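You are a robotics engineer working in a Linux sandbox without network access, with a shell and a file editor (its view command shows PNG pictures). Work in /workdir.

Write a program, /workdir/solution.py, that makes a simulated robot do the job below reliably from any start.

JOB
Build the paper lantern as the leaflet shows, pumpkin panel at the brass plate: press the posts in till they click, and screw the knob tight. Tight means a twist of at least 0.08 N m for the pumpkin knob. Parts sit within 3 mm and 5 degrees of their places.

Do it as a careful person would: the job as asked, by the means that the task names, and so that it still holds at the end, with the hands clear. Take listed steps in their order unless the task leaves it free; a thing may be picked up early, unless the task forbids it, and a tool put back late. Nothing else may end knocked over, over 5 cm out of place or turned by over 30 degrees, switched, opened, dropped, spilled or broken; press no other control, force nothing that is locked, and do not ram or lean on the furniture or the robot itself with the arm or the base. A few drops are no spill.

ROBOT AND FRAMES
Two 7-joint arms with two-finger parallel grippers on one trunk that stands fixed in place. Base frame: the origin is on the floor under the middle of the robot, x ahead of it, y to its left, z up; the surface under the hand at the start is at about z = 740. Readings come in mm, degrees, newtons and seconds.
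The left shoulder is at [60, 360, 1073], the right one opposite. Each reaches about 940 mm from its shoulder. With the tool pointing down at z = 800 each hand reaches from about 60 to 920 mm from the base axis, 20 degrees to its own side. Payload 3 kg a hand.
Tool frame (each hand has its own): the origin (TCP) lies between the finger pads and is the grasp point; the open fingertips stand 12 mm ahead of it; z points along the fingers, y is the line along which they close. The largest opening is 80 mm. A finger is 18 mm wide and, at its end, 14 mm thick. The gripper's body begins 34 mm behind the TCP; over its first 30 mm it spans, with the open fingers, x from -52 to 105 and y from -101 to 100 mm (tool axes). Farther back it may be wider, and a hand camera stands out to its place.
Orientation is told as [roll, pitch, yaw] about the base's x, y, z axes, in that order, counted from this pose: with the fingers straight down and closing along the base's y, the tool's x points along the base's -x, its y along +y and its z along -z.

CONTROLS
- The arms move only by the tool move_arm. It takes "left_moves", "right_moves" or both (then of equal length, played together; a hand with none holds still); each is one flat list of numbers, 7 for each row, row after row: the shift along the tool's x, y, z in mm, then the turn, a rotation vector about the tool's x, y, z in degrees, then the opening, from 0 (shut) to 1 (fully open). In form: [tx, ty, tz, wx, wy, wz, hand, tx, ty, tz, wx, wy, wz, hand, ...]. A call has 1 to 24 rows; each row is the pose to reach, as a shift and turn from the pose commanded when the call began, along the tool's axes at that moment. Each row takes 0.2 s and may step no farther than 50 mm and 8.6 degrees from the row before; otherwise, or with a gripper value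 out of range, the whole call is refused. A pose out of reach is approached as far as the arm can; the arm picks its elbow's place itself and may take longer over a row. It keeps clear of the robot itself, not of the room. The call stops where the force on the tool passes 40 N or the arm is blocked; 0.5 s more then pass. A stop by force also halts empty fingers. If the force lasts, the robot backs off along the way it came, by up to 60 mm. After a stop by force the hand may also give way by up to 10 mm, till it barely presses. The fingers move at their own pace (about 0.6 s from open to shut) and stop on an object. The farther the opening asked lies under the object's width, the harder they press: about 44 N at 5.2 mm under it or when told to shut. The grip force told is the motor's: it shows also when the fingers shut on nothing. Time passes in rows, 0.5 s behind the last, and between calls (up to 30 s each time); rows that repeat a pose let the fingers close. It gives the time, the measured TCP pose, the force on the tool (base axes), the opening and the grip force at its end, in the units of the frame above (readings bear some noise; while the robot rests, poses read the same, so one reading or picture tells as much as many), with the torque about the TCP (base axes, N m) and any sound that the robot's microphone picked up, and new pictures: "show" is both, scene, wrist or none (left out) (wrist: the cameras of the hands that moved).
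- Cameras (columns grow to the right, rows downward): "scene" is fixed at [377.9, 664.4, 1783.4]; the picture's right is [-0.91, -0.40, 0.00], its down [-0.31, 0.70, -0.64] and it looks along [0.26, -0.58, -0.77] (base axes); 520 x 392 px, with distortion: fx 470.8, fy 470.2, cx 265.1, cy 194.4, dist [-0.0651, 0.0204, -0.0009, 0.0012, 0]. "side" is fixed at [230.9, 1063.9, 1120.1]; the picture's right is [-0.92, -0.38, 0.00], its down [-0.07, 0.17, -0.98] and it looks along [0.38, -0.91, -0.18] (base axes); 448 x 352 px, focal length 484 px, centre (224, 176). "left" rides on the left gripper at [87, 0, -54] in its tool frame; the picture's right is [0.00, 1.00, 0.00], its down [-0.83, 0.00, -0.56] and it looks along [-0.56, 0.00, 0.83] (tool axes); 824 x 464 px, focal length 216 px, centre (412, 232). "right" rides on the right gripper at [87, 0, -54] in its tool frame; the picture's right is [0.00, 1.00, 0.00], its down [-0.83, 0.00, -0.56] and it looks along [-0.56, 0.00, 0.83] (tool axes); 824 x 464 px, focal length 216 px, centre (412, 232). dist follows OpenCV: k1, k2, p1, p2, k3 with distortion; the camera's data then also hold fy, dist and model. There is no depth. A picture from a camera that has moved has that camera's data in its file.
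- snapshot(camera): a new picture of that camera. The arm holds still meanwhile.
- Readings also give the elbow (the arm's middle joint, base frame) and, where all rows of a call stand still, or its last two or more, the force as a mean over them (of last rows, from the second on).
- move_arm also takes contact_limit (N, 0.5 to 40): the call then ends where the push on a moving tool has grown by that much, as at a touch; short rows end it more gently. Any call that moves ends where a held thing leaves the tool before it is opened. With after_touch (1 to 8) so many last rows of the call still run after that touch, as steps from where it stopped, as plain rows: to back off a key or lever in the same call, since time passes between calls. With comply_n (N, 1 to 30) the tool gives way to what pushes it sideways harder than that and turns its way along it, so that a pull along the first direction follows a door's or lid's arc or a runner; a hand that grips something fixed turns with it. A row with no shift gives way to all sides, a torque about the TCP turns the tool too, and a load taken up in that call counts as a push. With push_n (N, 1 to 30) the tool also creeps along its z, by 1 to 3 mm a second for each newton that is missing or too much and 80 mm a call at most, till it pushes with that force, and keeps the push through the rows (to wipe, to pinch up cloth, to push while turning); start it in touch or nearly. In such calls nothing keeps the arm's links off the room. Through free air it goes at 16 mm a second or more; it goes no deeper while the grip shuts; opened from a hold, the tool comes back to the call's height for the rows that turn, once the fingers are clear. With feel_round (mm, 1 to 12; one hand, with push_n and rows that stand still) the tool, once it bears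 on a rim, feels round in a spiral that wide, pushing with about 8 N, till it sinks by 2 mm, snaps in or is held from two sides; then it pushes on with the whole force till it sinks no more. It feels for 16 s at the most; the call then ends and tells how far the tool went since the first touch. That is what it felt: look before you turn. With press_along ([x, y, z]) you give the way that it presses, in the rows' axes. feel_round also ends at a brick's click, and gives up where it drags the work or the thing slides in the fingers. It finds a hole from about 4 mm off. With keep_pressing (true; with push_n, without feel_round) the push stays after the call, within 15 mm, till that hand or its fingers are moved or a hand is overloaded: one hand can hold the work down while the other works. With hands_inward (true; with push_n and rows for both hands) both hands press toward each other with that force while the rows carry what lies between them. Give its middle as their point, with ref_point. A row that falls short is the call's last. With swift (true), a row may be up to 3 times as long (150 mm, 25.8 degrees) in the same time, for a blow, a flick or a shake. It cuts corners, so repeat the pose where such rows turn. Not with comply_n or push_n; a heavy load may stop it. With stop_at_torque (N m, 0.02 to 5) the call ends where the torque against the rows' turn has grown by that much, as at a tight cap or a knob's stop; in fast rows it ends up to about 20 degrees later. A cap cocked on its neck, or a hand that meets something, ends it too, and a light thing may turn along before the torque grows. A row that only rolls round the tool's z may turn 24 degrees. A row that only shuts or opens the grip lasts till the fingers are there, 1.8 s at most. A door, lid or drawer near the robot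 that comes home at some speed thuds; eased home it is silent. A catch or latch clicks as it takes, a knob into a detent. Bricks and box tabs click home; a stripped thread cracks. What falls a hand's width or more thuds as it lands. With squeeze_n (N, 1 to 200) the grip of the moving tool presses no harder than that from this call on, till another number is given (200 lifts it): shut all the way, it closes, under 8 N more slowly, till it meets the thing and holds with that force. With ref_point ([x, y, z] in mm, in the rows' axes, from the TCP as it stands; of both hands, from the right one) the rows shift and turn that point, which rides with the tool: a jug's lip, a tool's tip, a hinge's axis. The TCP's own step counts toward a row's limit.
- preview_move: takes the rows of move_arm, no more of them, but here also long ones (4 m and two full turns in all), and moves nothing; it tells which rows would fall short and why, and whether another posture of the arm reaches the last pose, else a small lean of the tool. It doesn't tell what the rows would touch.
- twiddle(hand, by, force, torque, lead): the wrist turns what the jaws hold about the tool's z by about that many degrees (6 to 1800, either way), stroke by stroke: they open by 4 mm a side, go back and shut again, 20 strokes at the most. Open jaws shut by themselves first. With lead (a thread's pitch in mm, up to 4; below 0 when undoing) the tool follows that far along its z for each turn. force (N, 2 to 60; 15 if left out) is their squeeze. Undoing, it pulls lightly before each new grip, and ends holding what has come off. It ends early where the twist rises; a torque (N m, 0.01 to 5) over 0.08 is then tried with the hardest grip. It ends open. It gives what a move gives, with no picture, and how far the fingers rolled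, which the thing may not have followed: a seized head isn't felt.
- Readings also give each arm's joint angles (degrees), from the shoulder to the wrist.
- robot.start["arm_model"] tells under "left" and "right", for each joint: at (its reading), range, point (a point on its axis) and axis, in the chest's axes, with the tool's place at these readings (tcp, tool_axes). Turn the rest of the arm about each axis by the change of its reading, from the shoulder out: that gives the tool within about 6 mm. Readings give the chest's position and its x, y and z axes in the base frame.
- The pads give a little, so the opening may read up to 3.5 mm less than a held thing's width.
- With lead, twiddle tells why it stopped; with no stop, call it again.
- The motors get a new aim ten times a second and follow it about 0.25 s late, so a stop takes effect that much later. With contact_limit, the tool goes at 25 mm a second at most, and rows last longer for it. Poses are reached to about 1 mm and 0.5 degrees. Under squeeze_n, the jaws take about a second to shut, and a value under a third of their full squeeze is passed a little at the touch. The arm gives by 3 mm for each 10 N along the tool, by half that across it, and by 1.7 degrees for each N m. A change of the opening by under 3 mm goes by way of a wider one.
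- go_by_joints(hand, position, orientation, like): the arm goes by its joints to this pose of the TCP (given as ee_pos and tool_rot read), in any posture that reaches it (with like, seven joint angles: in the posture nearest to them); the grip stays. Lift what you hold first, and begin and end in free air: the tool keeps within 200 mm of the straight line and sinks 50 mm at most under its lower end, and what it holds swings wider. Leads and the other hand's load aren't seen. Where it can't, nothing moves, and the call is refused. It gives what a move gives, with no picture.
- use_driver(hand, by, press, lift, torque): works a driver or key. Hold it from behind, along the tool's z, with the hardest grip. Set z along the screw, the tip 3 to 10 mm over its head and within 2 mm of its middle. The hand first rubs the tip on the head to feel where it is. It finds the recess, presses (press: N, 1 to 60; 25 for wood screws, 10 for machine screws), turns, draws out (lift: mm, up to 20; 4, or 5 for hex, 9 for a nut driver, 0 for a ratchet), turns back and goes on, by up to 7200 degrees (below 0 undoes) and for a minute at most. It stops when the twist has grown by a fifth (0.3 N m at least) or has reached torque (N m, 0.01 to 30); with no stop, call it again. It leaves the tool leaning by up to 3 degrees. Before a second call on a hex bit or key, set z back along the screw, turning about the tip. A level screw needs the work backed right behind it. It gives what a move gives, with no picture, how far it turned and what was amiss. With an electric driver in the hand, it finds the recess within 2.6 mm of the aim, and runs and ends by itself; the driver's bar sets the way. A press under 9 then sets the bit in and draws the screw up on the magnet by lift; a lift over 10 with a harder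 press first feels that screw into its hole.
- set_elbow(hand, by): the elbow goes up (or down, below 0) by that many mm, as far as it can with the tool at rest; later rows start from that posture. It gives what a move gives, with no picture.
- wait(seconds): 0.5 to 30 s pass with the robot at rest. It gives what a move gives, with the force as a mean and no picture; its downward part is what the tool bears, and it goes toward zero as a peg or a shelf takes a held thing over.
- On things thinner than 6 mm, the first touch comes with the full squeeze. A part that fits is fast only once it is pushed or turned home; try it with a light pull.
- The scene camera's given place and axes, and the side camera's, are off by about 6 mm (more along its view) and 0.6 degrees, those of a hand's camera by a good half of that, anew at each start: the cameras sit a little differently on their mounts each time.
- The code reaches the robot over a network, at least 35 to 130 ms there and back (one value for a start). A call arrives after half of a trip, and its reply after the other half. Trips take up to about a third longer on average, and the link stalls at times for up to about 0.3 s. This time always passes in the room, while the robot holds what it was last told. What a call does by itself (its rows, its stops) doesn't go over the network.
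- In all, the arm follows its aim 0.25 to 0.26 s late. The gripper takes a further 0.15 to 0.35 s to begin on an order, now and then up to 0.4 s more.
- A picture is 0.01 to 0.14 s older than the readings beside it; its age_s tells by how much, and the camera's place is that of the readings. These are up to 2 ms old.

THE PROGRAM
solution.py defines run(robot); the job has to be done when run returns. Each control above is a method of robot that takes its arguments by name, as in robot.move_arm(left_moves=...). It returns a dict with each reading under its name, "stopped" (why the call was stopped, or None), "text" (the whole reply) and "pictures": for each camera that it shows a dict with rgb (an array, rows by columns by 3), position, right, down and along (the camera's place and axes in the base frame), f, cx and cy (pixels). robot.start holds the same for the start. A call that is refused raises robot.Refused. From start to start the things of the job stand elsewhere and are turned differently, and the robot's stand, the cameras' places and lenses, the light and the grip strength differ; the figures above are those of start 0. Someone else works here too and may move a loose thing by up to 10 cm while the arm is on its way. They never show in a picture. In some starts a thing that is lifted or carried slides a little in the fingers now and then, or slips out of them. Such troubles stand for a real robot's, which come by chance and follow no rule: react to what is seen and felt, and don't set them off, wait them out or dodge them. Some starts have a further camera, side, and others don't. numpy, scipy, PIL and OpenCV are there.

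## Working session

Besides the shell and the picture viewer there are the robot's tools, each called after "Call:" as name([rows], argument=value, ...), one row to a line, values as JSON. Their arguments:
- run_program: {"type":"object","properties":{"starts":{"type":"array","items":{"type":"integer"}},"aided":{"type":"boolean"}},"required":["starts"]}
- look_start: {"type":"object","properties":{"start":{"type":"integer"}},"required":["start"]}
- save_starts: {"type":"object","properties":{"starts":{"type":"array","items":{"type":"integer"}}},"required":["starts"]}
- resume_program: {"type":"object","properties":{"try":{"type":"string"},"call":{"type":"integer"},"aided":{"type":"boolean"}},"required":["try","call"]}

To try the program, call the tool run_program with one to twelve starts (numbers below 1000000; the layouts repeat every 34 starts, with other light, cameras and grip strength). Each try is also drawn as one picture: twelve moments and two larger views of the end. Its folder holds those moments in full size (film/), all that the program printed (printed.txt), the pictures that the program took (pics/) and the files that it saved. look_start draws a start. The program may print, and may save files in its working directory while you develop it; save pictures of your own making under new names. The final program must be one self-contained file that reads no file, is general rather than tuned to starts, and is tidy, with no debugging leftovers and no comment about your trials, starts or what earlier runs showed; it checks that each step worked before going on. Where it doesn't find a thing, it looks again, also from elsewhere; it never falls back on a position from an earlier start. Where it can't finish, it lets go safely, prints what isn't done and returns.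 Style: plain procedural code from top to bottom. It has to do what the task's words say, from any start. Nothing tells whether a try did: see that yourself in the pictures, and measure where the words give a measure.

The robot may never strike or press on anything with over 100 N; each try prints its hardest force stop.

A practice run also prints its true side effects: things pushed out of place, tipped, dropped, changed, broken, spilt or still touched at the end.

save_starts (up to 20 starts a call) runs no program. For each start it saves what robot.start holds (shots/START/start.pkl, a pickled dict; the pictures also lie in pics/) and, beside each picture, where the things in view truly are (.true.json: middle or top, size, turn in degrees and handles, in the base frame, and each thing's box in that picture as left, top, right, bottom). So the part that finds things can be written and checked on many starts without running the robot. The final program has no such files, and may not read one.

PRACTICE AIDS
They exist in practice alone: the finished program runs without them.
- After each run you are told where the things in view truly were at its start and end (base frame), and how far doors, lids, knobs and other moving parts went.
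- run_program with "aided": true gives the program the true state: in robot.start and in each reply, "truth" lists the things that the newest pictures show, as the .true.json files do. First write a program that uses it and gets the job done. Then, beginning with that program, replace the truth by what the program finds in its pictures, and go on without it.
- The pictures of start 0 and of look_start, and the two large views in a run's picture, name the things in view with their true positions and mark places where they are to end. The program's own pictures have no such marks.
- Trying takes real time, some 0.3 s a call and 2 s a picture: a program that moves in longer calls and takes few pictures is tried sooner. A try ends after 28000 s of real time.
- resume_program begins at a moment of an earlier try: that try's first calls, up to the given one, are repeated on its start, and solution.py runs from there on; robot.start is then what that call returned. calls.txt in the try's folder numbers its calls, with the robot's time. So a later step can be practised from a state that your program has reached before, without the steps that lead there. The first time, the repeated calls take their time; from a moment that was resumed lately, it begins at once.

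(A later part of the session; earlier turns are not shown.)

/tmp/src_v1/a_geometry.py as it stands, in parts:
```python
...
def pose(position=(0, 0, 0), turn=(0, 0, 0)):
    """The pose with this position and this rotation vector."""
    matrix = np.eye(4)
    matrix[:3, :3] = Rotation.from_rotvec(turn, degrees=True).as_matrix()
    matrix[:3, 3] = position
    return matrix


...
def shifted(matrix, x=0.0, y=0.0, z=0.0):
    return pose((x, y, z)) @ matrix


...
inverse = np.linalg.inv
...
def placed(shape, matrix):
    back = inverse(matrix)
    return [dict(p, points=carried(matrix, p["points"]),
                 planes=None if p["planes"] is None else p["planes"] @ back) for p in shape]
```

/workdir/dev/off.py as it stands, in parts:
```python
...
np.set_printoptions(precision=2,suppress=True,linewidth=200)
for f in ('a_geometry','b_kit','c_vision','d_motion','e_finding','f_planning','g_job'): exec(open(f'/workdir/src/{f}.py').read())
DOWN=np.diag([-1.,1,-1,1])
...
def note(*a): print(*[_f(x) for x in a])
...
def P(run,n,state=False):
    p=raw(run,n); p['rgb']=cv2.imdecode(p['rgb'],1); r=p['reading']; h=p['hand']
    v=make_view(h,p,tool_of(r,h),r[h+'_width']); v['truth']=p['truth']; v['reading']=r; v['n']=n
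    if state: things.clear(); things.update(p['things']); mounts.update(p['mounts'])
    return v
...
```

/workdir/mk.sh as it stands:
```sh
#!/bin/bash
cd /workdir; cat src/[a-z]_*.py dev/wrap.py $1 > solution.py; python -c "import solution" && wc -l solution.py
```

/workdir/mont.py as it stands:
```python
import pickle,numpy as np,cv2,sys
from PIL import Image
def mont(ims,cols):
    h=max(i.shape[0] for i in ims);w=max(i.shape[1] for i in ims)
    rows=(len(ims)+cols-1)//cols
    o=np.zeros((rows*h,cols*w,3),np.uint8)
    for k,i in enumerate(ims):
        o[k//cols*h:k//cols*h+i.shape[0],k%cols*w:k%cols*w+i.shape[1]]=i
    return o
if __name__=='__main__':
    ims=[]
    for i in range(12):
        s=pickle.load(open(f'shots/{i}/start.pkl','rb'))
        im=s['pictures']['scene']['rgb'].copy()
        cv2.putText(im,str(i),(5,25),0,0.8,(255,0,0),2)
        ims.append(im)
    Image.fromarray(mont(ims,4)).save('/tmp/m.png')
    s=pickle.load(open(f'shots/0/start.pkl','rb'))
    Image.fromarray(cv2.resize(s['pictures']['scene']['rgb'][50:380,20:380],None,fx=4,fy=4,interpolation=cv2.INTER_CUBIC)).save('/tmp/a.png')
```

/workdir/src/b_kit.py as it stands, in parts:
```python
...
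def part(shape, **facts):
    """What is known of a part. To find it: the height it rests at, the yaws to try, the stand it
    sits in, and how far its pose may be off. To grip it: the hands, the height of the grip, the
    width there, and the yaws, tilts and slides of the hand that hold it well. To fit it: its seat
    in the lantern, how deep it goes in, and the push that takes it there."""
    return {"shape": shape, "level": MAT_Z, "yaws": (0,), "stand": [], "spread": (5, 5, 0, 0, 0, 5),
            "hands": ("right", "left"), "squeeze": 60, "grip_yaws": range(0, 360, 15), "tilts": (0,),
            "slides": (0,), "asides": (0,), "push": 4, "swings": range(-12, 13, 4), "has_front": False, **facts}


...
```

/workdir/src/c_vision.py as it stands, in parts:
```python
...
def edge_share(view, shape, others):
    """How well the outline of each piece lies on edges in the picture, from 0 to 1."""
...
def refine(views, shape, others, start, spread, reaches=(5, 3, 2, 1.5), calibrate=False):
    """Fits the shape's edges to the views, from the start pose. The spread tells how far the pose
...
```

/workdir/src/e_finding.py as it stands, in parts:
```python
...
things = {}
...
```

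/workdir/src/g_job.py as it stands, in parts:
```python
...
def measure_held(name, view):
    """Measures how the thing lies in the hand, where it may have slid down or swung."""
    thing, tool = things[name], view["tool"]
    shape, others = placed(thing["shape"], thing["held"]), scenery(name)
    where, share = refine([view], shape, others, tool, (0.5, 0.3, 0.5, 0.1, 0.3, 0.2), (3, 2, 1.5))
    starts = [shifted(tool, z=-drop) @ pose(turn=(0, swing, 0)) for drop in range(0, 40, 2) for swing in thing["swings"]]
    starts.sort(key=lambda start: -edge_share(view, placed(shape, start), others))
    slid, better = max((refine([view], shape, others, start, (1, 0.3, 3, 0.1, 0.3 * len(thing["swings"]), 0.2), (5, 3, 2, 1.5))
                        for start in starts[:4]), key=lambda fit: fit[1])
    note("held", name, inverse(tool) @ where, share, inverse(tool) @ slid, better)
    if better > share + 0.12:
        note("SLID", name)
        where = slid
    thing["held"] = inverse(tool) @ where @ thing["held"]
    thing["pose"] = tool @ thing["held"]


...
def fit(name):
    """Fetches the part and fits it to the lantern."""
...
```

```bash
cd /workdir; python - <<'E'
def sub(f,a,b,n=1):
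    s=open(f).read(); assert s.count(a)>=1,(f,a); open(f,'w').write(s.replace(a,b) if n==0 else s.replace(a,b,n))
B,C,D,Ee,F,G=[f'src/{x}.py' for x in ('b_kit','c_vision','d_motion','e_finding','f_planning','g_job')]
s=open(G).read(); i=s.index('    starts = [shifted(tool, z=-drop)'); j=s.index('    thing["held"] = inverse(tool) @ where')
s=s[:i]+'''    note("held", name, inverse(tool) @ where, share)
    if share < 0.88:
        starts = [shifted(tool, z=-drop) @ pose(turn=(0, swing, 0)) for drop in range(35) for swing in thing["swings"]]
        starts.sort(key=lambda start: -edge_share(view, placed(shape, start), others))
        slid, better = max((refine([view], shape, others, start, (1, 0.3, 3, 0.1, 0.15 * len(thing["swings"]), 0.2))
                            for start in starts[:10]), key=lambda fit: fit[1])
        note("   loose", inverse(tool) @ slid, better, "SLID" * int(better > share + 0.12))
        if better > share + 0.12:
            where = slid
'''+s[j:]
open(G,'w').write(s)
sub(B,'range(-12, 13, 4)','range(-12, 13, 2)')
E
cd dev; cat > x.py <<'E'
from off import *
import time
R=(14,3)
for n in (86,):
    for d,sw in ((3,0),(6,5),(13.4,-3)):
        t=time.time();v=P(R,n,True); things['acorn panel']['swings']=range(-12,13,2); things['acorn panel']['held']=inverse(pose((0,0,d),(0,sw,0)))@things['acorn panel']['held']; print(d,sw,end=' ');measure_held('acorn panel',v); print(time.time()-t)
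E
python x.py; cd ..; ./mk.sh
```

```text
3 0 held acorn panel <0.1 -0.1 0.0|0.0 0.0 -0.0> 0.53
   loose <0.1 -0.1 3.1|0.0 -0.1 0.0> 0.97 SLID
4.454739332199097
6 5 held acorn panel <0.0 0.0 0.0|-0.0 0.0 -0.1> 0.38
   loose <0.1 0.1 21.1|0.0 2.0 -0.0> 0.86 SLID
4.462051153182983
13.4 -3 held acorn panel <0.0 0.0 0.0|-0.0 0.0 -0.0> 0.75
   loose <0.2 -0.1 13.5|0.0 -3.3 0.0> 0.97 SLID
4.443207025527954
1137 solution.py
```

Call:
run_program(starts=[0,1,2,4,5,6,7,8], aided=true)

```text
start 0: the program ran to its end; ended at 493 s after 259 calls; force stops 0; side effects: la leaf is still touched; picture: runs/015_start0/film.png
truly, at the start (base frame, mm): battery tea light middle [578.0, 15.0, 759.0], turned 50.0 degrees; pumpkin lantern panel middle [845.0, 165.0, 800.0], turned -90.0 degrees; bat lantern panel middle [845.0, -305.0, 800.0], turned -90.0 degrees; leaf lantern panel middle [845.0, 295.0, 800.0], turned -90.0 degrees; acorn lantern panel middle [845.0, -175.0, 800.0], turned -90.0 degrees; lantern roof middle [734.0, -306.0, 771.0], turned 150.0 degrees; corner post middle [690.0, 335.0, 812.0], turned -90.0 degrees; corner post middle [690.0, 273.0, 812.0], turned -90.0 degrees; corner post middle [690.0, 211.0, 812.0], turned -90.0 degrees; corner post middle [690.0, 149.0, 812.0], turned -90.0 degrees; pumpkin knob middle [710.0, -111.0, 760.0], turned -132.0 degrees; lantern foot middle [790.0, -5.0, 757.0], turned -90.0 degrees; lantern project board middle [760.0, -5.0, 754.0], turned -90.0 degrees
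truly, at the end (base frame, mm): battery tea light middle [727.0, 17.0, 780.0], turned 48.0 degrees; pumpkin lantern panel middle [845.0, 165.0, 800.0], turned -90.0 degrees; bat lantern panel middle [845.0, -305.0, 800.0], turned -90.0 degrees; leaf lantern panel middle [440.0, 340.0, 1017.0], turned 180.0 degrees; acorn lantern panel middle [728.0, 63.0, 816.0], turned 179.0 degrees; lantern roof middle [734.0, -306.0, 771.0], turned 150.0 degrees; corner post middle [680.0, 64.0, 816.0], turned -91.0 degrees; corner post middle [678.0, -30.0, 816.0], turned -91.0 degrees; corner post middle [774.0, 62.0, 816.0], turned -91.0 degrees; corner post middle [772.0, -32.0, 816.0], turned -91.0 degrees; pumpkin knob middle [710.0, -111.0, 760.0], turned -132.0 degrees
eld leaf panel <-0.0 -0.0 -0.0|0.0 -0.0 -0.0> 0.21
412s c231 p62    loose <0.8 -0.1 1.7|0.0 8.0 -0.0> 0.66 SLID
412s c231 p62 measure foot <725.8 17.9 746.0|0.0 0.0 -0.5> 0.90 0.79
423s c234 p62 lowered leaf panel 74.91 <-44.0 -0.6 -60.6|0.0 0.1 0.0> [-0.3  0.8  0.2] [ 0.05  0.02 -0.03] 
      TRUE p63 leaf lantern panel (772.0, -1.0, 926.0) 90.0 36
423s c235 p63 held leaf panel <-0.0 -0.0 0.0|0.0 -0.0 -0.0> 0.70
423s c235 p63    loose <-0.3 0.1 1.2|-0.0 -6.5 0.0> 0.79 
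      TRUE p64 leaf lantern panel (773.0, -2.0, 1003.0) 90.0 36
431s c238 p64 held leaf panel <-0.0 -0.1 -0.0|0.0 -0.0 -0.0> 0.14
431s c238 p64    loose <10.8 -0.2 14.0|-0.0 11.9 -0.1> 0.33 SLID
431s c238 p64 measure foot <725.4 17.8 746.0|0.0 0.0 -0.4> 0.90 0.66
      >> left hand out of reach, approached as far as the arm can: row 1
440s c240 p64 elbow left 19.61 [ 321.5  317.2 1263.8]
      TRUE p65 leaf lantern panel (773.0, -3.0, 995.0) 89.0 48
441s c242 p65 held leaf panel <0.0 -0.0 0.0|0.0 -0.0 -0.0> 0.34
441s c242 p65    loose <0.6 -0.0 -0.4|0.0 -0.3 -0.0> 0.34 
441s c242 p65 measure foot <725.6 17.5 746.0|0.0 0.0 -0.6> 0.97 0.87
453s c245 p65 lowered leaf panel 56.11 <-42.1 1.2 -37.2|0.3 0.2 0.1> [-0.6  0.9  0.2] [-0.01 -0.05 -0.01] 
      TRUE p66 leaf lantern panel (773.0, -5.0, 932.0) 89.0 48
      TRUE p66 acorn lantern panel (728.0, 63.0, 816.0) 179.0 0
      TRUE p66 corner post (774.0, 62.0, 816.0) -91.0 0
453s c246 p66 held leaf panel <0.0 0.0 0.0|0.0 0.0 0.0> 0.38
453s c246 p66    loose <7.4 -0.0 6.4|-0.0 6.0 -0.0> 0.39 
      TRUE p67 leaf lantern panel (773.0, -5.0, 1028.0) 89.0 48
461s c249 p67 held leaf panel <0.0 -0.0 0.0|0.0 -0.0 -0.0> 0.32
461s c249 p67    loose <0.6 -0.0 -0.5|0.0 -0.5 -0.0> 0.31 
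461s c249 p67 measure foot <726.7 15.7 746.0|0.0 0.0 -1.8> 0.63 0.99
      TRUE p68 leaf lantern panel (774.0, -7.0, 996.0) 88.0 48
468s c251 p68 held leaf panel <0.0 0.0 0.0|0.0 0.0 -0.0> 0.25
468s c251 p68    loose <6.0 -0.0 5.3|0.0 3.9 -0.0> 0.21 
468s c251 p68 measure foot <726.8 15.8 746.0|0.0 0.0 -1.8> 0.78 0.85
479s c254 p68 lowered leaf panel 57.37 <-42.4 0.2 -38.8|-0.1 0.4 -0.1> [ 0.1  0.4 -0.5] [ 0.02 -0.03 -0.01] 
      TRUE p69 leaf lantern panel (773.0, -6.0, 933.0) 88.0 48
479s c255 p69 held leaf panel <0.0 0.0 0.0|0.0 0.0 0.0> 0.31
479s c255 p69    loose <3.6 0.0 2.6|-0.0 1.9 -0.0> 0.32 
Stopped: the leaf panel doesn't go in
493s c259 p69 reset left 6.85 <431.2 340.2 1060.1|0.3 180.0 0.0> [1.30 -30.80 1.70 150.60 1.00 60.20 2.10]
real 1126 cpu 220 calls 259

start 1: the program ran to its end; ended at 745 s after 378 calls; force stops 0; side effects: none; picture: runs/015_start1/film.png
truly, at the start (base frame, mm): battery tea light middle [638.0, -48.0, 764.0], turned -21.0 degrees; pumpkin lantern panel middle [795.0, 215.0, 800.0], turned -90.0 degrees; bat lantern panel middle [795.0, -255.0, 800.0], turned -90.0 degrees; leaf lantern panel middle [795.0, 345.0, 800.0], turned -90.0 degrees; acorn lantern panel middle [795.0, -125.0, 800.0], turned -90.0 degrees; lantern roof middle [645.0, -333.0, 771.0], turned -8.0 degrees; corner post middle [640.0, 385.0, 812.0], turned -90.0 degrees; corner post middle [640.0, 323.0, 812.0], turned -90.0 degrees; corner post middle [640.0, 261.0, 812.0], turned -90.0 degrees; corner post middle [640.0, 199.0, 812.0], turned -90.0 degrees; pumpkin knob middle [664.0, -152.0, 760.0], turned 140.0 degrees; lantern project board middle [710.0, 45.0, 754.0], turned -90.0 degrees; lantern foot middle [740.0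, 45.0, 757.0], turned -90.0 degrees
truly, at the end (base frame, mm): battery tea light middle [690.0, 69.0, 780.0], turned -67.0 degrees; pumpkin lantern panel middle [643.0, 70.0, 816.0], turned -91.0 degrees; bat lantern panel middle [689.0, 22.0, 816.0], turned -2.0 degrees; leaf lantern panel middle [737.0, 69.0, 816.0], turned 89.0 degrees; acorn lantern panel middle [691.0, 117.0, 816.0], turned 179.0 degrees; lantern roof middle [690.0, 69.0, 897.0], turned -2.0 degrees; corner post middle [644.0, 118.0, 816.0], turned -91.0 degrees; corner post middle [642.0, 24.0, 816.0], turned -91.0 degrees; corner post middle [738.0, 115.0, 816.0], turned -91.0 degrees; corner post middle [736.0, 21.0, 816.0], turned -91.0 degrees; pumpkin knob middle [690.0, 69.0, 932.0], turned -41.0 degrees
345 p87 twist -0.02 [-0.8 -1.2  4.1] 28.0 <690.4 69.7 929.3|-129.4 125.0 0.1>
677s c346 p87 twist -0.01 [1.3 0.9 3.9] 28.0 <690.1 69.5 929.3|-126.1 128.3 0.1>
680s c347 p87 twist 0.02 [-0.9 -1.6  4.5] 28.0 <690.2 69.7 929.3|-122.8 131.3 0.1>
682s c348 p87 twist 0.02 [-1.7 -0.8  4.8] 28.0 <690.5 69.8 929.3|-119.6 134.4 0.1>
684s c349 p87 twist 0.00 [0.  0.9 3.2] 28.0 <690.3 69.6 929.3|115.9 -137.7 -0.0>
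686s c350 p87 twist 0.00 [ 0.2 -0.6  2.9] 28.0 <690.1 69.4 929.3|-111.9 140.9 0.1>
689s c351 p87 twist -0.02 [-0.1 -0.7  3.4] 28.0 <690.1 69.5 929.2|-108.7 143.4 0.1>
691s c352 p87 twist 0.01 [-1.5  0.   3.1] 28.0 <690.2 69.5 929.2|-104.7 146.3 0.1>
693s c353 p87 twist 0.05 [-1.7 -0.9  3. ] 28.0 <690.2 69.5 929.2|-100.8 148.9 0.2>
695s c354 p87 twist -0.01 [-0.1 -0.7  4.2] 28.0 <690.3 69.6 929.2|-96.8 151.6 0.2>
697s c355 p87 twist 0.02 [-0.9 -1.5  5.2] 28.0 <690.4 69.7 929.2|-92.8 154.1 0.1>
700s c356 p87 twist 0.02 [-0.3 -1.   4.8] 28.0 <690.4 69.6 929.2|-88.8 156.4 0.2>
702s c357 p87 twist -0.01 [1.  1.  5.4] 28.0 <690.1 69.5 929.2|-84.7 158.7 0.1>
704s c358 p87 twist 0.00 [-0.4 -1.3  4.8] 28.0 <690.0 69.8 929.1|80.5 -161.0 -0.0>
706s c359 p87 twist -0.01 [1.5 0.3 5.3] 28.0 <689.5 69.6 928.9|-76.0 163.1 0.1>
708s c360 p87 twist 0.00 [-1.1  0.6  5.3] 28.0 <689.7 69.6 928.9|-71.7 165.0 0.1>
710s c361 p87 twist 0.00 [-1.4 -2.   5.3] 28.0 <689.8 69.7 928.9|-67.7 166.6 0.1>
713s c362 p87 twist 0.03 [-0.5 -1.7  5.1] 28.0 <689.9 69.9 928.9|63.3 -168.5 -0.0>
715s c363 p87 twist 0.02 [0.8 0.1 4.3] 28.0 <689.7 69.7 928.9|-59.0 169.9 0.1>
717s c364 p87 twist 0.00 [-0.5  0.1  5.3] 28.0 <689.9 69.8 928.9|54.3 -171.6 -0.0>
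719s c365 p87 twist 0.02 [-1.5 -0.3  4.9] 28.0 <689.9 69.9 928.9|-50.0 172.8 0.0>
722s c366 p87 twist 0.00 [0.9 1.  3.8] 28.0 <689.7 69.6 928.9|-45.2 174.1 0.0>
724s c367 p87 twist 0.02 [0.3 1.8 4.2] 28.0 <689.7 69.5 928.9|-40.9 175.1 0.1>
726s c368 p87 twist -0.01 [1.5 0.9 4.3] 28.0 <689.6 69.6 928.8|-36.0 176.3 0.0>
728s c369 p87 twist 0.00 [ 0.1 -1.6  4.3] 28.0 <689.7 69.7 928.8|-31.4 177.1 0.0>
730s c370 p87 twist -0.02 [-0.8 -1.2  6. ] 28.0 <689.8 69.8 928.8|26.7 -177.9 0.2>
733s c371 p87 twist 0.01 [-0.5 -0.4  5.6] 28.0 <689.9 69.7 928.8|-22.4 178.5 0.0>
      TRUE p88 corner post (642.0, 24.0, 816.0) -91.0 0
      TRUE p88 pumpkin knob (690.0, 69.0, 932.0) -41.0 0
738s c376 p88 measure foot <689.7 69.5 746.0|0.0 0.0 -2.5> 0.87 0.65
738s c376 p88 sits knob <0.6 0.2 2.0|-0.0 0.0 -0.0> 0.76 [0.9]
The lantern is built.
real 1545 cpu 185 calls 378

start 2: the program ran to its end; ended at 559 s after 310 calls; force stops 0; side effects: none; picture: runs/015_start2/film.png
truly, at the start (base frame, mm): battery tea light middle [691.0, -411.0, 763.0], turned 38.0 degrees; pumpkin lantern panel middle [795.0, 165.0, 800.0], turned -90.0 degrees; bat lantern panel middle [795.0, -305.0, 800.0], turned -90.0 degrees; leaf lantern panel middle [795.0, 295.0, 800.0], turned -90.0 degrees; acorn lantern panel middle [795.0, -175.0, 800.0], turned -90.0 degrees; lantern roof middle [645.0, -295.0, 771.0], turned -90.0 degrees; corner post middle [640.0, 335.0, 812.0], turned -90.0 degrees; corner post middle [640.0, 273.0, 812.0], turned -90.0 degrees; corner post middle [640.0, 211.0, 812.0], turned -90.0 degrees; corner post middle [640.0, 149.0, 812.0], turned -90.0 degrees; pumpkin knob middle [668.0, -192.0, 760.0], turned 120.0 degrees; lantern project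 board middle [710.0, -5.0, 754.0], turned -90.0 degrees; lantern foot middle [740.0, -5.0, 757.0], turned -90.0 degrees
truly, at the end (base frame, mm): battery tea light middle [691.0, -410.0, 764.0], turned 37.0 degrees; pumpkin lantern panel middle [795.0, 165.0, 800.0], turned -90.0 degrees; bat lantern panel middle [795.0, -305.0, 800.0], turned -90.0 degrees; leaf lantern panel middle [795.0, 295.0, 800.0], turned -90.0 degrees; acorn lantern panel middle [795.0, -175.0, 800.0], turned -90.0 degrees; lantern roof middle [645.0, -295.0, 771.0], turned -90.0 degrees; corner post middle [673.0, 56.0, 816.0], turned -90.0 degrees; corner post middle [674.0, -38.0, 816.0], turned -90.0 degrees; corner post middle [767.0, 56.0, 816.0], turned -90.0 degrees; corner post middle [768.0, -38.0, 816.0], turned -90.0 degrees; pumpkin knob middle [668.0, -192.0, 760.0], turned 120.0 degrees
-0.0 0.0> 0.46 [0.68 0.76]
501s c283 p80 candidate tea light <492.2 -73.7 744.0|0.0 0.0 0.0> 0.05 [0.06 0.64]
501s c283 p80 candidate tea light <875.5 -25.0 744.0|-0.0 0.0 0.0> 0.00 [0.00 0.00]
      >> head pan, tilt: [-2.4, 43.4]
509s c284 p80 plan tea light right 0 [ 691.35 -408.72  765.79    0.55    0.86    0.  ] 0 0 4.00
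      >> head pan, tilt: [-2.4, 43.4]
      >> head pan, tilt: [-2.4, 43.4]
      >> head pan, tilt: [-2.4, 43.4]
518s c287 p80 reset left 4.98 <429.8 340.3 1059.5|-0.2 -179.9 0.2> [1.30 -30.90 1.60 150.80 1.10 60.20 2.00]
      >> head pan, tilt: [-2.4, 43.4]
      >> head pan, tilt: [-2.4, 43.4]
521s c290 p81 measure tea light <691.0 -406.8 745.0|0.9 0.7 -0.0> 0.65 1.00
      >> head pan, tilt: [-2.4, 43.4]
      >> head pan, tilt: [-2.4, 43.4]
526s c293 p82 measure tea light <692.4 -407.0 744.7|1.8 0.9 -0.0> 0.45 0.78
526s c293 p82 candidate tea light <694.3 -406.9 742.8|0.9 -0.3 -0.0> 0.48 [0.81]
526s c293 p82 candidate tea light <757.0 -475.8 744.0|0.0 0.0 -0.0> 0.00 [0.00]
      >> head pan, tilt: [-2.4, 43.4]
529s c295 p83 measure tea light <695.1 -406.6 742.0|2.5 -0.6 -0.0> 0.37 0.78
529s c295 p83 candidate tea light <694.3 -407.6 745.2|0.3 -0.7 -0.0> 0.32 [0.70]
529s c295 p83 candidate tea light <749.8 -477.4 744.0|0.0 0.0 -0.0> 0.00 [0.00]
      >> head pan, tilt: [-2.4, 43.4]
532s c296 p83 closed tea light 38.70 <0.9 -1.0 -3.3|0.7 -0.3 0.0>
      >> head pan, tilt: [-2.4, 43.4]
      >> head pan, tilt: [-2.4, 43.4]
536s c298 p83 plan tea light right 0 [ 694.09 -407.72  764.75    0.29   -0.74   -0.01] 0 0 4.00
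      >> head pan, tilt: [-2.4, 43.4]
      TRUE p84 battery tea light (691.0, -410.0, 764.0) 37.0 22
540s c300 p84 measure tea light <691.9 -406.2 744.8|0.5 -0.8 -0.0> 0.69 1.00
      >> head pan, tilt: [-2.4, 43.4]
      >> head pan, tilt: [-2.4, 43.4]
546s c303 p85 measure tea light <693.3 -406.4 744.3|0.8 -0.9 -0.0> 0.52 0.82
      >> head pan, tilt: [-2.4, 43.4]
548s c305 p86 measure tea light <694.6 -407.0 742.9|0.7 -1.0 -0.0> 0.36 0.74
548s c305 p86 candidate tea light <734.8 -480.5 744.0|0.1 -0.1 0.0> 0.05 [0.00]
548s c305 p86 candidate tea light <694.3 -406.8 746.2|0.0 -0.7 0.0> 0.38 [0.75]
      >> head pan, tilt: [-2.4, 43.4]
551s c306 p86 closed tea light 38.60 <-1.3 -0.4 -2.2|0.5 0.0 -0.0>
      >> head pan, tilt: [-2.4, 43.4]
      >> head pan, tilt: [-2.4, 43.4]
Stopped: the tea light can't be gripped
      >> head pan, tilt: [-2.4, 43.4]
      >> head pan, tilt: [-2.4, 43.4]
real 1139 cpu 208 calls 310

start 4: the program ran to its end; ended at 831 s after 387 calls; force stops 0; side effects: none; picture: runs/015_start4/film.png
truly, at the start (base frame, mm): battery tea light middle [852.0, -327.0, 764.0], turned -69.0 degrees; pumpkin lantern panel middle [795.0, 165.0, 800.0], turned -90.0 degrees; bat lantern panel middle [795.0, -305.0, 800.0], turned -90.0 degrees; leaf lantern panel middle [795.0, 295.0, 800.0], turned -90.0 degrees; acorn lantern panel middle [795.0, -175.0, 800.0], turned -90.0 degrees; lantern roof middle [683.0, -347.0, 771.0], turned -127.0 degrees; corner post middle [640.0, 335.0, 812.0], turned -90.0 degrees; corner post middle [640.0, 273.0, 812.0], turned -90.0 degrees; corner post middle [640.0, 211.0, 812.0], turned -90.0 degrees; corner post middle [640.0, 149.0, 812.0], turned -90.0 degrees; pumpkin knob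 middle [743.0, -168.0, 760.0], turned 70.0 degrees; lantern project board middle [710.0, -5.0, 754.0], turned -90.0 degrees; lantern foot middle [740.0, -5.0, 757.0], turned -90.0 degrees
truly, at the end (base frame, mm): battery tea light middle [717.0, 8.0, 780.0], turned -82.0 degrees; pumpkin lantern panel middle [672.0, 7.0, 816.0], turned -91.0 degrees; bat lantern panel middle [718.0, -40.0, 816.0], turned -1.0 degrees; leaf lantern panel middle [765.0, 7.0, 816.0], turned 89.0 degrees; acorn lantern panel middle [720.0, 55.0, 816.0], turned 179.0 degrees; lantern roof middle [718.0, 7.0, 897.0], turned -92.0 degrees; corner post middle [672.0, 55.0, 816.0], turned -91.0 degrees; corner post middle [671.0, -39.0, 816.0], turned -91.0 degrees; corner post middle [766.0, 54.0, 816.0], turned -91.0 degrees; corner post middle [765.0, -40.0, 816.0], turned -91.0 degrees; pumpkin knob middle [718.0, 7.0, 928.0], turned 52.0 degrees
ure knob <742.0 -168.1 746.6|0.0 0.0 0.0> 0.90 0.96
596s c355 p95 measure knob <741.9 -167.9 746.5|0.0 0.0 0.0> 0.62 0.90
598s c356 p95 closed knob 27.50 <0.3 -0.1 -0.3|0.1 0.1 0.1>
      TRUE p96 pumpkin knob (721.0, 7.0, 979.0) 71.0 0
603s c360 p96 held knob <-0.1 0.0 -0.1|-0.0 -0.0 -0.0> 0.68
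603s c360 p96    loose <-0.3 0.0 0.3|-0.0 2.0 -0.0> 0.71 
603s c360 p96 measure foot <718.7 7.3 746.0|0.0 0.0 0.4> 0.94 0.69
      TRUE p97 pumpkin knob (719.0, 7.0, 946.0) 71.0 0
608s c362 p97 held knob <0.1 -0.0 0.1|-0.0 -0.0 -0.0> 0.66
608s c362 p97    loose <-0.2 0.0 0.4|-0.0 12.0 -0.0> 0.72 
608s c362 p97 measure foot <718.5 6.8 746.0|0.0 0.0 0.5> 0.63 0.75
616s c364 p97 lowered knob 8.46 <-0.4 0.2 -8.5|-0.1 -0.0 -0.1> [-0.5  0.   0.3] [ 0.01  0.04 -0.02] 
618s c365 p97 started 6.27
      >> fingers rolled: 930.0
679s c366 p97 twiddled 4.07 None 930.00
      >> fingers rolled: 730.0
750s c367 p97 twiddled 2.66 None 730.00
      >> fingers rolled: 467.0
      >> stopped: the twist at the wrist rose to the torque asked for
797s c368 p97 twiddled 2.67 the twist at the wrist rose to the torque asked for 467.00
      TRUE p98 leaf lantern panel (765.0, 7.0, 816.0) 90.0 0
      TRUE p98 acorn lantern panel (719.0, 54.0, 816.0) 180.0 0
      TRUE p98 pumpkin knob (719.0, 7.0, 928.0) 64.0 0
798s c370 p98 measure foot <718.7 6.9 746.0|0.0 0.0 0.6> 0.96 0.91
808s c374 p98 pressed [ 0.7 -1.5  5.2] 27.6
810s c375 p98 twist 0.07 [ 0.6 -2.   6.9] 27.4 <719.0 6.9 929.5|-148.6 101.4 0.0>
812s c376 p98 twist 0.07 [ 0.1 -0.6  4.9] 27.4 <719.0 7.1 929.5|-146.0 104.9 -0.1>
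814s c377 p98 twist 0.14 [-0.3 -1.   4.3] 27.4 <719.1 7.1 929.5|-142.9 108.8 0.5>
816s c378 p98 twist 0.09 [ 1.3 -1.7  5.8] 27.3 <719.0 7.0 929.5|-140.2 112.3 0.3>
818s c379 p98 twist 0.18 [-0.4 -1.4  5.7] 27.3 <718.8 7.2 929.5|-137.0 116.2 0.2>
820s c380 p98 twist 0.26 [-0.8 -0.1  5.7] 27.3 <718.5 7.2 929.6|-134.2 119.6 0.1>
      TRUE p99 battery tea light (717.0, 8.0, 780.0) -82.0 0
      TRUE p99 pumpkin lantern panel (672.0, 7.0, 816.0) -91.0 0
      TRUE p99 acorn lantern panel (720.0, 55.0, 816.0) 179.0 0
      TRUE p99 lantern roof (718.0, 7.0, 897.0) -92.0 0
      TRUE p99 corner post (672.0, 55.0, 816.0) -91.0 0
      TRUE p99 corner post (671.0, -39.0, 816.0) -91.0 0
      TRUE p99 pumpkin knob (718.0, 7.0, 928.0) 52.0 0
826s c385 p99 measure foot <718.4 7.2 746.0|0.0 0.0 -2.1> 0.87 0.66
826s c385 p99 sits knob <0.0 -0.5 0.5|0.0 0.0 -0.0> 1.00 [0.81]
The lantern is built.
real 1657 cpu 213 calls 387

start 5: the program ran to its end; ended at 578 s after 292 calls; force stops 0; side effects: la leaf is still touched; picture: runs/015_start5/film.png
truly, at the start (base frame, mm): battery tea light middle [589.0, -216.0, 759.0], turned -116.0 degrees; pumpkin lantern panel middle [845.0, 115.0, 800.0], turned -90.0 degrees; bat lantern panel middle [845.0, -355.0, 800.0], turned -90.0 degrees; leaf lantern panel middle [845.0, 245.0, 800.0], turned -90.0 degrees; acorn lantern panel middle [845.0, -225.0, 800.0], turned -90.0 degrees; lantern roof middle [728.0, -450.0, 771.0], turned -74.0 degrees; corner post middle [690.0, 285.0, 812.0], turned -90.0 degrees; corner post middle [690.0, 223.0, 812.0], turned -90.0 degrees; corner post middle [690.0, 161.0, 812.0], turned -90.0 degrees; corner post middle [690.0, 99.0, 812.0], turned -90.0 degrees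; pumpkin knob middle [805.0, -263.0, 760.0], turned 45.0 degrees
truly, at the end (base frame, mm): battery tea light middle [705.0, -20.0, 780.0], turned -114.0 degrees; pumpkin lantern panel middle [845.0, 115.0, 800.0], turned -90.0 degrees; bat lantern panel middle [845.0, -355.0, 800.0], turned -90.0 degrees; leaf lantern panel middle [430.0, 340.0, 1018.0], turned 180.0 degrees; acorn lantern panel middle [702.0, 27.0, 816.0], turned -177.0 degrees; lantern roof middle [728.0, -450.0, 771.0], turned -74.0 degrees; corner post middle [656.0, 25.0, 816.0], turned -87.0 degrees; corner post middle [661.0, -69.0, 816.0], turned -87.0 degrees; corner post middle [750.0, 29.0, 816.0], turned -87.0 degrees; corner post middle [755.0, -64.0, 816.0], turned -87.0 degrees; pumpkin knob middle [805.0, -263.0, 760.0], turned 45.0 degrees
e foot <703.9 -21.4 746.0|0.0 0.0 1.7> 0.87 0.81
516s c267 p70 lowered leaf panel 88.33 <4.4 -0.6 -88.2|-0.0 -0.1 0.1> [-0.9  0.1  1.1] [0.02 0.03 0.  ] 
      TRUE p71 leaf lantern panel (750.0, -20.0, 925.0) 92.0 4
516s c268 p71 held leaf panel <0.0 0.1 -0.0|-0.0 0.0 0.0> 0.76
516s c268 p71    loose <0.1 0.1 -0.4|-0.0 2.6 0.0> 0.80 
      TRUE p72 leaf lantern panel (740.0, -13.0, 988.0) 92.0 4
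524s c272 p72 held leaf panel <0.0 -0.0 0.0|-0.0 0.0 0.0> 0.82
524s c272 p72    loose <-0.0 -0.0 1.0|-0.0 -0.1 0.0> 0.85 
524s c272 p72 measure foot <704.2 -20.7 746.0|0.0 0.0 1.9> 0.87 0.78
      TRUE p73 leaf lantern panel (746.0, -13.0, 955.0) 92.0 4
530s c274 p73 held leaf panel <-0.1 0.0 -0.0|-0.0 -0.1 0.0> 0.80
530s c274 p73    loose <-0.1 0.0 0.9|-0.0 -0.3 0.0> 0.81 
530s c274 p73 measure foot <704.4 -21.1 746.0|0.0 0.0 1.7> 0.89 0.80
542s c277 p73 lowered leaf panel 87.94 <5.0 1.1 -87.8|-0.1 -0.4 -0.2> [-0.6  0.1  0.6] [-0.09  0.   -0.02] 
      TRUE p74 leaf lantern panel (752.0, -20.0, 925.0) 92.0 4
542s c278 p74 held leaf panel <0.0 -0.0 -0.0|0.0 0.0 -0.0> 0.78
542s c278 p74    loose <0.1 -0.1 -0.1|0.0 2.5 -0.0> 0.82 
      >> left hand out of reach, approached as far as the arm can: row 5 (row 5: the arm is stretched; short by 6.0 mm and 0.0 degrees)
      TRUE p75 battery tea light (705.0, -21.0, 780.0) -114.0 0
      TRUE p75 corner post (656.0, 25.0, 816.0) -88.0 0
      TRUE p75 corner post (754.0, -65.0, 816.0) -88.0 0
550s c282 p75 held leaf panel <0.1 -0.1 0.0|-0.0 0.0 -0.0> 0.83
550s c282 p75    loose <-0.0 -0.1 0.9|0.0 -0.1 -0.0> 0.85 
550s c282 p75 measure foot <704.5 -20.6 746.0|0.0 0.0 2.3> 0.88 0.77
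      TRUE p76 leaf lantern panel (743.0, -13.0, 955.0) 93.0 4
556s c284 p76 held leaf panel <-0.0 0.0 -0.0|-0.0 -0.0 0.0> 0.86
556s c284 p76    loose <0.1 0.0 -0.3|-0.0 -0.0 0.0> 0.87 
556s c284 p76 measure foot <704.8 -20.5 746.0|0.0 0.0 2.3> 0.87 0.78
566s c287 p76 lowered leaf panel 85.96 <4.7 -0.0 -85.8|-0.1 -0.3 -0.0> [-0.7 -0.6  0.7] [-0.03  0.01 -0.01] 
      TRUE p77 leaf lantern panel (752.0, -19.0, 923.0) 93.0 4
566s c288 p77 held leaf panel <0.0 0.1 -0.0|-0.0 0.0 0.0> 0.79
566s c288 p77    loose <0.1 0.1 0.8|-0.0 -1.5 0.0> 0.82 
      >> left hand out of reach, approached as far as the arm can: row 6 (row 6: the arm is stretched; short by 6.0 mm and 0.0 degrees)
Stopped: the leaf panel doesn't go in
578s c292 p77 reset left 3.47 <430.2 339.5 1060.3|0.3 180.0 0.2> [1.40 -30.90 1.70 150.70 0.80 60.20 2.20]
real 1266 cpu 246 calls 292

start 6: the program ran to its end; ended at 781 s after 429 calls; force stops 0; side effects: none; picture: runs/015_start6/film.png
truly, at the start (base frame, mm): battery tea light middle [634.0, -142.0, 764.0], turned 179.0 degrees; pumpkin lantern panel middle [795.0, 65.0, 800.0], turned -90.0 degrees; bat lantern panel middle [795.0, -405.0, 800.0], turned -90.0 degrees; leaf lantern panel middle [795.0, 195.0, 800.0], turned -90.0 degrees; acorn lantern panel middle [795.0, -275.0, 800.0], turned -90.0 degrees; lantern roof middle [699.0, -424.0, 771.0], turned -171.0 degrees; corner post middle [640.0, 235.0, 812.0], turned -90.0 degrees; corner post middle [640.0, 173.0, 812.0], turned -90.0 degrees; corner post middle [640.0, 111.0, 812.0], turned -90.0 degrees; corner post middle [640.0, 49.0, 812.0], turned -90.0 degrees; pumpkin knob middle [743.0, -202.0, 760.0], turned 99.0 degrees; lantern project board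 middle [710.0, -105.0, 754.0], turned -90.0 degrees; lantern foot middle [740.0, -105.0, 757.0], turned -90.0 degrees; lantern leaflet middle [994.0, -4.0, 873.0], turned -91.0 degrees
truly, at the end (base frame, mm): battery tea light middle [680.0, -60.0, 780.0], turned 163.0 degrees; pumpkin lantern panel middle [633.0, -59.0, 816.0], turned -91.0 degrees; bat lantern panel middle [679.0, -106.0, 816.0], turned -1.0 degrees; leaf lantern panel middle [727.0, -61.0, 816.0], turned 89.0 degrees; acorn lantern panel middle [681.0, -12.0, 816.0], turned 179.0 degrees; lantern roof middle [680.0, -59.0, 897.0], turned 178.0 degrees; corner post middle [634.0, -12.0, 816.0], turned -91.0 degrees; corner post middle [632.0, -106.0, 816.0], turned -91.0 degrees; corner post middle [728.0, -13.0, 816.0], turned -91.0 degrees; corner post middle [726.0, -107.0, 816.0], turned -91.0 degrees; pumpkin knob middle [647.0, -189.0, 757.0], turned -41.0 degrees
4.3 <681.0 -58.6 929.9|-120.1 133.6 -0.1>
714s c396 p99 twist 0.00 [0.2 0.4 6.8] 4.3 <681.0 -58.7 929.8|-116.6 137.0 -0.0>
716s c397 p99 twist 0.00 [-2.  -0.8  3.9] 4.5 <681.2 -58.6 929.8|113.4 -139.8 -0.0>
719s c398 p99 twist 0.02 [0.4 0.3 5.6] 4.5 <681.0 -58.7 929.8|-109.3 142.5 -0.1>
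721s c399 p99 twist 0.03 [ 0.1 -1.3  7. ] 4.5 <681.0 -58.6 929.7|-105.7 145.2 -0.3>
723s c400 p99 twist 0.07 [ 0.7 -0.2  7.1] 4.0 <681.0 -58.7 929.7|-101.9 147.9 0.2>
725s c401 p99 twist 0.05 [0.4 0.  5.5] 4.0 <680.9 -58.8 929.7|-98.1 150.5 0.3>
727s c402 p99 twist -0.03 [0.5 0.1 4.4] 4.0 <680.9 -58.7 929.6|-94.0 153.1 0.3>
729s c403 p99 twist 0.01 [-0.3  0.4  4.5] 4.4 <681.0 -58.5 929.6|-90.3 155.5 0.0>
732s c404 p99 twist 0.03 [1.6 0.5 4.9] 4.4 <681.0 -58.5 929.6|-86.1 158.0 -0.3>
734s c405 p99 twist -0.03 [0.3 0.4 6.2] 4.4 <681.0 -58.5 929.5|-81.5 159.9 -0.1>
736s c406 p99 twist 0.02 [0.3 0.6 4.7] 3.8 <681.0 -58.5 929.5|-77.1 162.3 0.3>
738s c407 p99 twist 0.00 [0.9 0.6 5.8] 4.4 <681.0 -58.5 929.5|-73.2 164.1 0.2>
740s c408 p99 twist -0.01 [0.8 0.4 5.2] 4.4 <681.0 -58.5 929.4|-68.6 166.1 0.0>
742s c409 p99 twist 0.02 [0.7 0.3 5.5] 4.4 <681.0 -58.5 929.4|-64.4 167.7 -0.1>
744s c410 p99 twist 0.03 [1.2 0.1 4.7] 4.4 <681.1 -58.4 929.4|-60.5 169.4 -0.2>
747s c411 p99 twist 0.03 [0.9 1.3 4.9] 4.2 <681.1 -58.6 929.3|-55.3 171.2 0.0>
749s c412 p99 twist 0.02 [ 1.6 -0.5  4.1] 4.2 <680.7 -58.6 929.3|-51.1 172.1 0.2>
751s c413 p99 twist 0.00 [-0.3 -1.6  6.6] 4.2 <681.0 -58.4 929.3|-46.5 173.6 0.1>
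753s c414 p99 twist 0.01 [-1.2 -0.6  5.5] 4.2 <681.1 -58.4 929.3|-42.0 174.8 -0.1>
755s c415 p99 twist 0.04 [-2.   0.1  5.5] 4.5 <681.2 -58.4 929.2|-37.4 175.9 -0.3>
757s c416 p99 twist 0.00 [0.7 0.8 5.5] 4.4 <680.9 -58.5 929.2|-32.4 176.8 0.1>
760s c417 p99 twist 0.01 [1.8 0.4 4.2] 4.6 <680.8 -58.6 929.2|-28.1 177.4 0.1>
762s c418 p99 twist 0.04 [0.5 0.9 4.5] 4.6 <680.9 -58.6 929.2|-23.3 178.1 0.1>
764s c419 p99 twist -0.02 [0.2 1.3 5.2] 4.6 <680.9 -58.7 929.2|-19.1 178.6 0.1>
766s c420 p99 twist 0.01 [0.1 0.6 5.2] 4.6 <681.1 -58.9 929.2|-14.4 179.3 -0.3>
768s c421 p99 twist 0.03 [0.8 0.6 4.6] 4.3 <681.1 -58.8 929.2|-9.7 179.5 0.0>
      TRUE p100 acorn lantern panel (681.0, -12.0, 816.0) 179.0 0
774s c426 p100 measure foot <680.0 -59.4 746.0|0.0 0.0 -2.3> 0.84 0.65
774s c426 p100 sits knob <0.0 0.0 0.0|0.0 0.0 -0.0> 0.00 [0.]
The lantern is built.
781s c429 p100 reset right 4.15 <429.8 -340.4 1060.0|-0.2 179.8 -0.2> [1.70 -31.10 1.30 150.90 0.70 59.90 2.40]
real 1593 cpu 223 calls 429

start 7: the program ran to its end; ended at 671 s after 378 calls; force stops 0; side effects: none; picture: runs/015_start7/film.png
truly, at the start (base frame, mm): battery tea light middle [585.0, -113.0, 764.0], turned -45.0 degrees; pumpkin lantern panel middle [795.0, 165.0, 800.0], turned -90.0 degrees; bat lantern panel middle [795.0, -305.0, 800.0], turned -90.0 degrees; leaf lantern panel middle [795.0, 295.0, 800.0], turned -90.0 degrees; acorn lantern panel middle [795.0, -175.0, 800.0], turned -90.0 degrees; lantern roof middle [673.0, -375.0, 771.0], turned 28.0 degrees; corner post middle [640.0, 335.0, 812.0], turned -90.0 degrees; corner post middle [640.0, 273.0, 812.0], turned -90.0 degrees; corner post middle [640.0, 211.0, 812.0], turned -90.0 degrees; corner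 post middle [640.0, 149.0, 812.0], turned -90.0 degrees; pumpkin knob middle [733.0, -153.0, 760.0], turned 165.0 degrees; lantern project board middle [710.0, -5.0, 754.0], turned -90.0 degrees; lantern foot middle [740.0, -5.0, 757.0], turned -90.0 degrees
truly, at the end (base frame, mm): battery tea light middle [718.0, 3.0, 780.0], turned -46.0 degrees; pumpkin lantern panel middle [672.0, 2.0, 816.0], turned -90.0 degrees; bat lantern panel middle [718.0, -45.0, 816.0], turned -1.0 degrees; leaf lantern panel middle [766.0, 2.0, 816.0], turned 89.0 degrees; acorn lantern panel middle [720.0, 49.0, 816.0], turned 179.0 degrees; lantern roof middle [718.0, 3.0, 897.0], turned -1.0 degrees; corner post middle [672.0, 50.0, 816.0], turned -90.0 degrees; corner post middle [672.0, -44.0, 816.0], turned -91.0 degrees; corner post middle [766.0, 49.0, 816.0], turned -90.0 degrees; corner post middle [765.0, -45.0, 816.0], turned -91.0 degrees; pumpkin knob middle [769.0, -170.0, 760.0], turned -28.0 degrees
.0 2.4 929.3|-109.2 142.8 -0.1>
614s c350 p87 twist 0.03 [1.3 0.7 6.5] 4.6 <717.9 2.3 929.2|-105.2 145.8 -0.4>
616s c351 p87 twist 0.01 [0.9 1.4 6.8] 4.3 <717.9 2.3 929.2|-101.6 148.1 0.0>
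618s c352 p87 twist 0.03 [-0.4 -0.5  6.5] 4.3 <717.9 2.2 929.1|-97.5 151.1 0.2>
620s c353 p87 twist -0.02 [-0.7 -1.3  7.1] 4.6 <718.1 2.4 929.1|-93.7 153.2 0.2>
622s c354 p87 twist -0.01 [0.9 0.3 6.5] 4.6 <717.8 2.3 929.0|-89.5 155.7 -0.0>
624s c355 p87 twist 0.01 [-1.7 -0.5  7.4] 4.6 <718.0 2.4 929.0|-85.2 158.2 -0.3>
627s c356 p87 twist 0.03 [-1.7  0.2  6.6] 4.6 <718.0 2.4 929.0|-81.4 160.2 0.1>
629s c357 p87 twist 0.00 [-0.6 -0.7  5. ] 4.6 <718.1 2.5 929.0|-77.0 162.5 -0.0>
631s c358 p87 twist 0.01 [-1.6 -0.8  4.3] 4.8 <718.2 2.6 929.0|-72.9 164.1 0.1>
633s c359 p87 twist -0.02 [-1.3 -0.4  6. ] 4.8 <718.2 2.7 928.9|-68.5 166.1 -0.1>
635s c360 p87 twist 0.03 [-1.6 -0.8  4.1] 4.8 <718.1 2.7 928.9|-64.1 167.9 -0.3>
638s c361 p87 twist 0.02 [-0.7 -1.1  4.1] 4.3 <718.3 2.8 928.9|-60.1 169.6 0.1>
640s c362 p87 twist 0.02 [-0.9 -0.6  4.6] 4.3 <718.3 2.8 928.9|-55.2 170.9 0.0>
642s c363 p87 twist 0.00 [0.3 0.6 4.9] 4.3 <718.0 2.6 928.9|-50.6 172.3 0.0>
644s c364 p87 twist 0.02 [0.1 0.5 4.6] 4.3 <718.0 2.6 928.9|-46.2 173.7 0.4>
646s c365 p87 twist 0.01 [-0.6 -1.4  4.4] 4.3 <718.1 2.9 928.9|-41.4 175.0 0.2>
648s c366 p87 twist 0.01 [-1.3 -0.8  3.8] 4.3 <718.2 2.9 928.9|-37.1 176.0 -0.1>
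650s c367 p87 twist -0.01 [0.2 0.3 4.4] 4.2 <717.9 2.7 928.9|-32.1 176.6 0.1>
652s c368 p87 twist 0.00 [0.7 0.9 4.9] 4.8 <718.0 2.7 928.9|-28.1 177.7 0.3>
655s c369 p87 twist -0.02 [ 0.  -0.8  5.5] 4.8 <718.2 2.9 928.9|-23.5 178.2 0.4>
657s c370 p87 twist 0.01 [-0.8 -1.5  6.4] 4.8 <718.1 3.1 928.7|-18.5 178.8 0.2>
659s c371 p87 twist 0.00 [1.2 0.2 4.3] 4.7 <717.9 3.0 928.7|-13.6 179.1 0.2>
      TRUE p88 battery tea light (718.0, 3.0, 780.0) -46.0 0
      TRUE p88 pumpkin lantern panel (672.0, 2.0, 816.0) -90.0 0
      TRUE p88 bat lantern panel (718.0, -45.0, 816.0) -1.0 0
      TRUE p88 leaf lantern panel (766.0, 2.0, 816.0) 89.0 0
      TRUE p88 acorn lantern panel (720.0, 49.0, 816.0) 179.0 0
      TRUE p88 corner post (672.0, 50.0, 816.0) -90.0 0
      TRUE p88 corner post (672.0, -44.0, 816.0) -91.0 0
      TRUE p88 corner post (766.0, 49.0, 816.0) -90.0 0
      TRUE p88 corner post (765.0, -45.0, 816.0) -91.0 0
665s c376 p88 measure foot <718.1 2.7 746.0|0.0 0.0 -1.0> 0.87 0.68
665s c376 p88 sits knob <0.0 0.0 0.0|0.0 0.0 -0.0> 0.00 [0.]
The lantern is built.
real 1387 cpu 193 calls 378

start 8: the program ran to its end; ended at 792 s after 438 calls; force stops 0; side effects: none; picture: runs/015_start8/film.png
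truly, at the start (base frame, mm): battery tea light middle [681.0, -32.0, 764.0], turned -56.0 degrees; pumpkin lantern panel middle [845.0, 165.0, 800.0], turned -90.0 degrees; bat lantern panel middle [845.0, -305.0, 800.0], turned -90.0 degrees; leaf lantern panel middle [845.0, 295.0, 800.0], turned -90.0 degrees; acorn lantern panel middle [845.0, -175.0, 800.0], turned -90.0 degrees; lantern roof middle [663.0, -211.0, 771.0], turned -81.0 degrees; corner post middle [690.0, 335.0, 812.0], turned -90.0 degrees; corner post middle [690.0, 273.0, 812.0], turned -90.0 degrees; corner post middle [690.0, 211.0, 812.0], turned -90.0 degrees; corner post middle [690.0, 149.0, 812.0], turned -90.0 degrees; pumpkin knob middle [812.0, -210.0, 760.0], turned 77.0 degrees; lantern project board middle [760.0, -5.0, 754.0], turned -90.0 degrees; lantern foot middle [790.0, -5.0, 757.0], turned -90.0 degrees
truly, at the end (base frame, mm): battery tea light middle [725.0, 19.0, 780.0], turned -57.0 degrees; pumpkin lantern panel middle [679.0, 19.0, 816.0], turned -90.0 degrees; bat lantern panel middle [725.0, -28.0, 816.0], turned 0.0 degrees; leaf lantern panel middle [772.0, 19.0, 816.0], turned 90.0 degrees; acorn lantern panel middle [725.0, 67.0, 816.0], turned -179.0 degrees; lantern roof middle [725.0, 19.0, 897.0], turned -91.0 degrees; corner post middle [678.0, 66.0, 816.0], turned -90.0 degrees; corner post middle [678.0, -28.0, 816.0], turned -90.0 degrees; corner post middle [772.0, 67.0, 816.0], turned -90.0 degrees; corner post middle [772.0, -27.0, 816.0], turned -90.0 degrees; pumpkin knob middle [738.0, -125.0, 757.0], turned -64.0 degrees
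21.3 132.7 -0.1>
729s c407 p105 twist 0.01 [-0.8 -1.9  5.1] 4.2 <725.4 20.0 929.4|-117.5 135.9 -0.0>
732s c408 p105 twist -0.01 [-1.1 -1.5  4.7] 4.3 <725.4 20.1 929.4|-114.1 138.7 0.1>
734s c409 p105 twist -0.02 [ 1.  -0.3  4.3] 4.5 <725.2 20.0 929.4|-110.5 141.7 -0.2>
736s c410 p105 twist 0.01 [0.7 0.1 5. ] 4.5 <725.2 19.9 929.3|-106.6 144.8 -0.4>
738s c411 p105 twist 0.03 [ 0.3 -0.2  5.1] 4.4 <725.1 19.7 929.3|-102.7 147.4 0.0>
740s c412 p105 twist 0.04 [-0.1  0.3  2.4] 4.4 <725.0 19.3 929.2|-99.0 149.9 0.1>
742s c413 p105 twist 0.00 [ 0.5 -1.4  4.1] 4.4 <725.0 19.7 929.2|95.1 -152.7 0.1>
745s c414 p105 twist 0.02 [-1.8 -0.8  3.6] 4.4 <725.3 19.7 929.2|91.4 -154.9 0.1>
747s c415 p105 twist 0.00 [-0.6  0.1  3.5] 4.4 <725.3 19.8 929.1|-87.0 157.5 -0.1>
749s c416 p105 twist -0.01 [-2.2 -0.8  3.4] 4.4 <725.5 19.8 929.1|-82.7 159.8 0.1>
751s c417 p105 twist -0.04 [-2.4 -0.2  4.2] 4.2 <725.7 19.9 929.1|-78.3 162.0 0.1>
753s c418 p105 twist 0.02 [0.9 1.7 2.8] 4.5 <725.7 19.8 929.1|-74.2 163.7 0.2>
756s c419 p105 twist 0.00 [1.3 0.5 4.5] 4.5 <725.6 19.8 929.0|-69.7 165.4 0.2>
758s c420 p105 twist 0.01 [0.  1.1 3.9] 4.5 <725.5 19.8 929.0|-65.4 167.2 -0.2>
760s c421 p105 twist 0.00 [1.  0.7 3.8] 4.5 <725.4 19.8 928.9|-61.4 169.0 -0.2>
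762s c422 p105 twist -0.01 [-1.3 -0.6  4.5] 4.4 <725.5 19.7 928.9|-56.7 170.5 0.1>
764s c423 p105 twist 0.02 [0.1 1.4 3.2] 4.5 <725.3 19.4 928.9|-52.2 171.8 0.2>
766s c424 p105 twist 0.05 [-0.3 -0.7  3.8] 4.5 <725.4 19.7 928.9|-47.5 173.2 -0.1>
769s c425 p105 twist 0.01 [-1.7 -0.8  5.6] 4.5 <725.7 19.9 928.9|42.9 -174.8 -0.0>
771s c426 p105 twist 0.01 [1.2 0.3 3.6] 4.5 <725.4 19.6 928.9|-38.6 175.4 0.3>
773s c427 p105 twist 0.01 [-0.3 -1.5  4.5] 4.4 <725.6 19.9 928.9|-33.7 176.5 0.1>
775s c428 p105 twist 0.00 [-0.6 -0.6  3.3] 4.7 <725.7 19.9 928.9|-29.8 177.1 0.1>
777s c429 p105 twist -0.02 [-0.8 -1.   3. ] 4.7 <725.6 19.7 928.8|25.0 -178.1 -0.1>
779s c430 p105 twist 0.01 [-2.1 -0.2  5.2] 4.7 <725.8 19.6 928.8|20.1 -178.9 -0.3>
782s c431 p105 twist -0.01 [-1.2 -1.   4.2] 4.7 <725.9 19.8 928.8|-15.0 179.2 0.3>
      TRUE p106 pumpkin lantern panel (679.0, 19.0, 816.0) -90.0 0
      TRUE p106 acorn lantern panel (725.0, 67.0, 816.0) -179.0 0
      TRUE p106 corner post (772.0, -27.0, 816.0) -90.0 0
      TRUE p106 lantern foot (725.0, 20.0, 757.0) -90.0 0
788s c436 p106 measure foot <724.9 19.1 746.0|0.0 0.0 -0.5> 0.91 0.77
788s c436 p106 sits knob <0.5 -0.1 0.5|0.0 0.0 -0.0> 0.11 [0.]
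The lantern is built.
real 1649 cpu 230 calls 438
```

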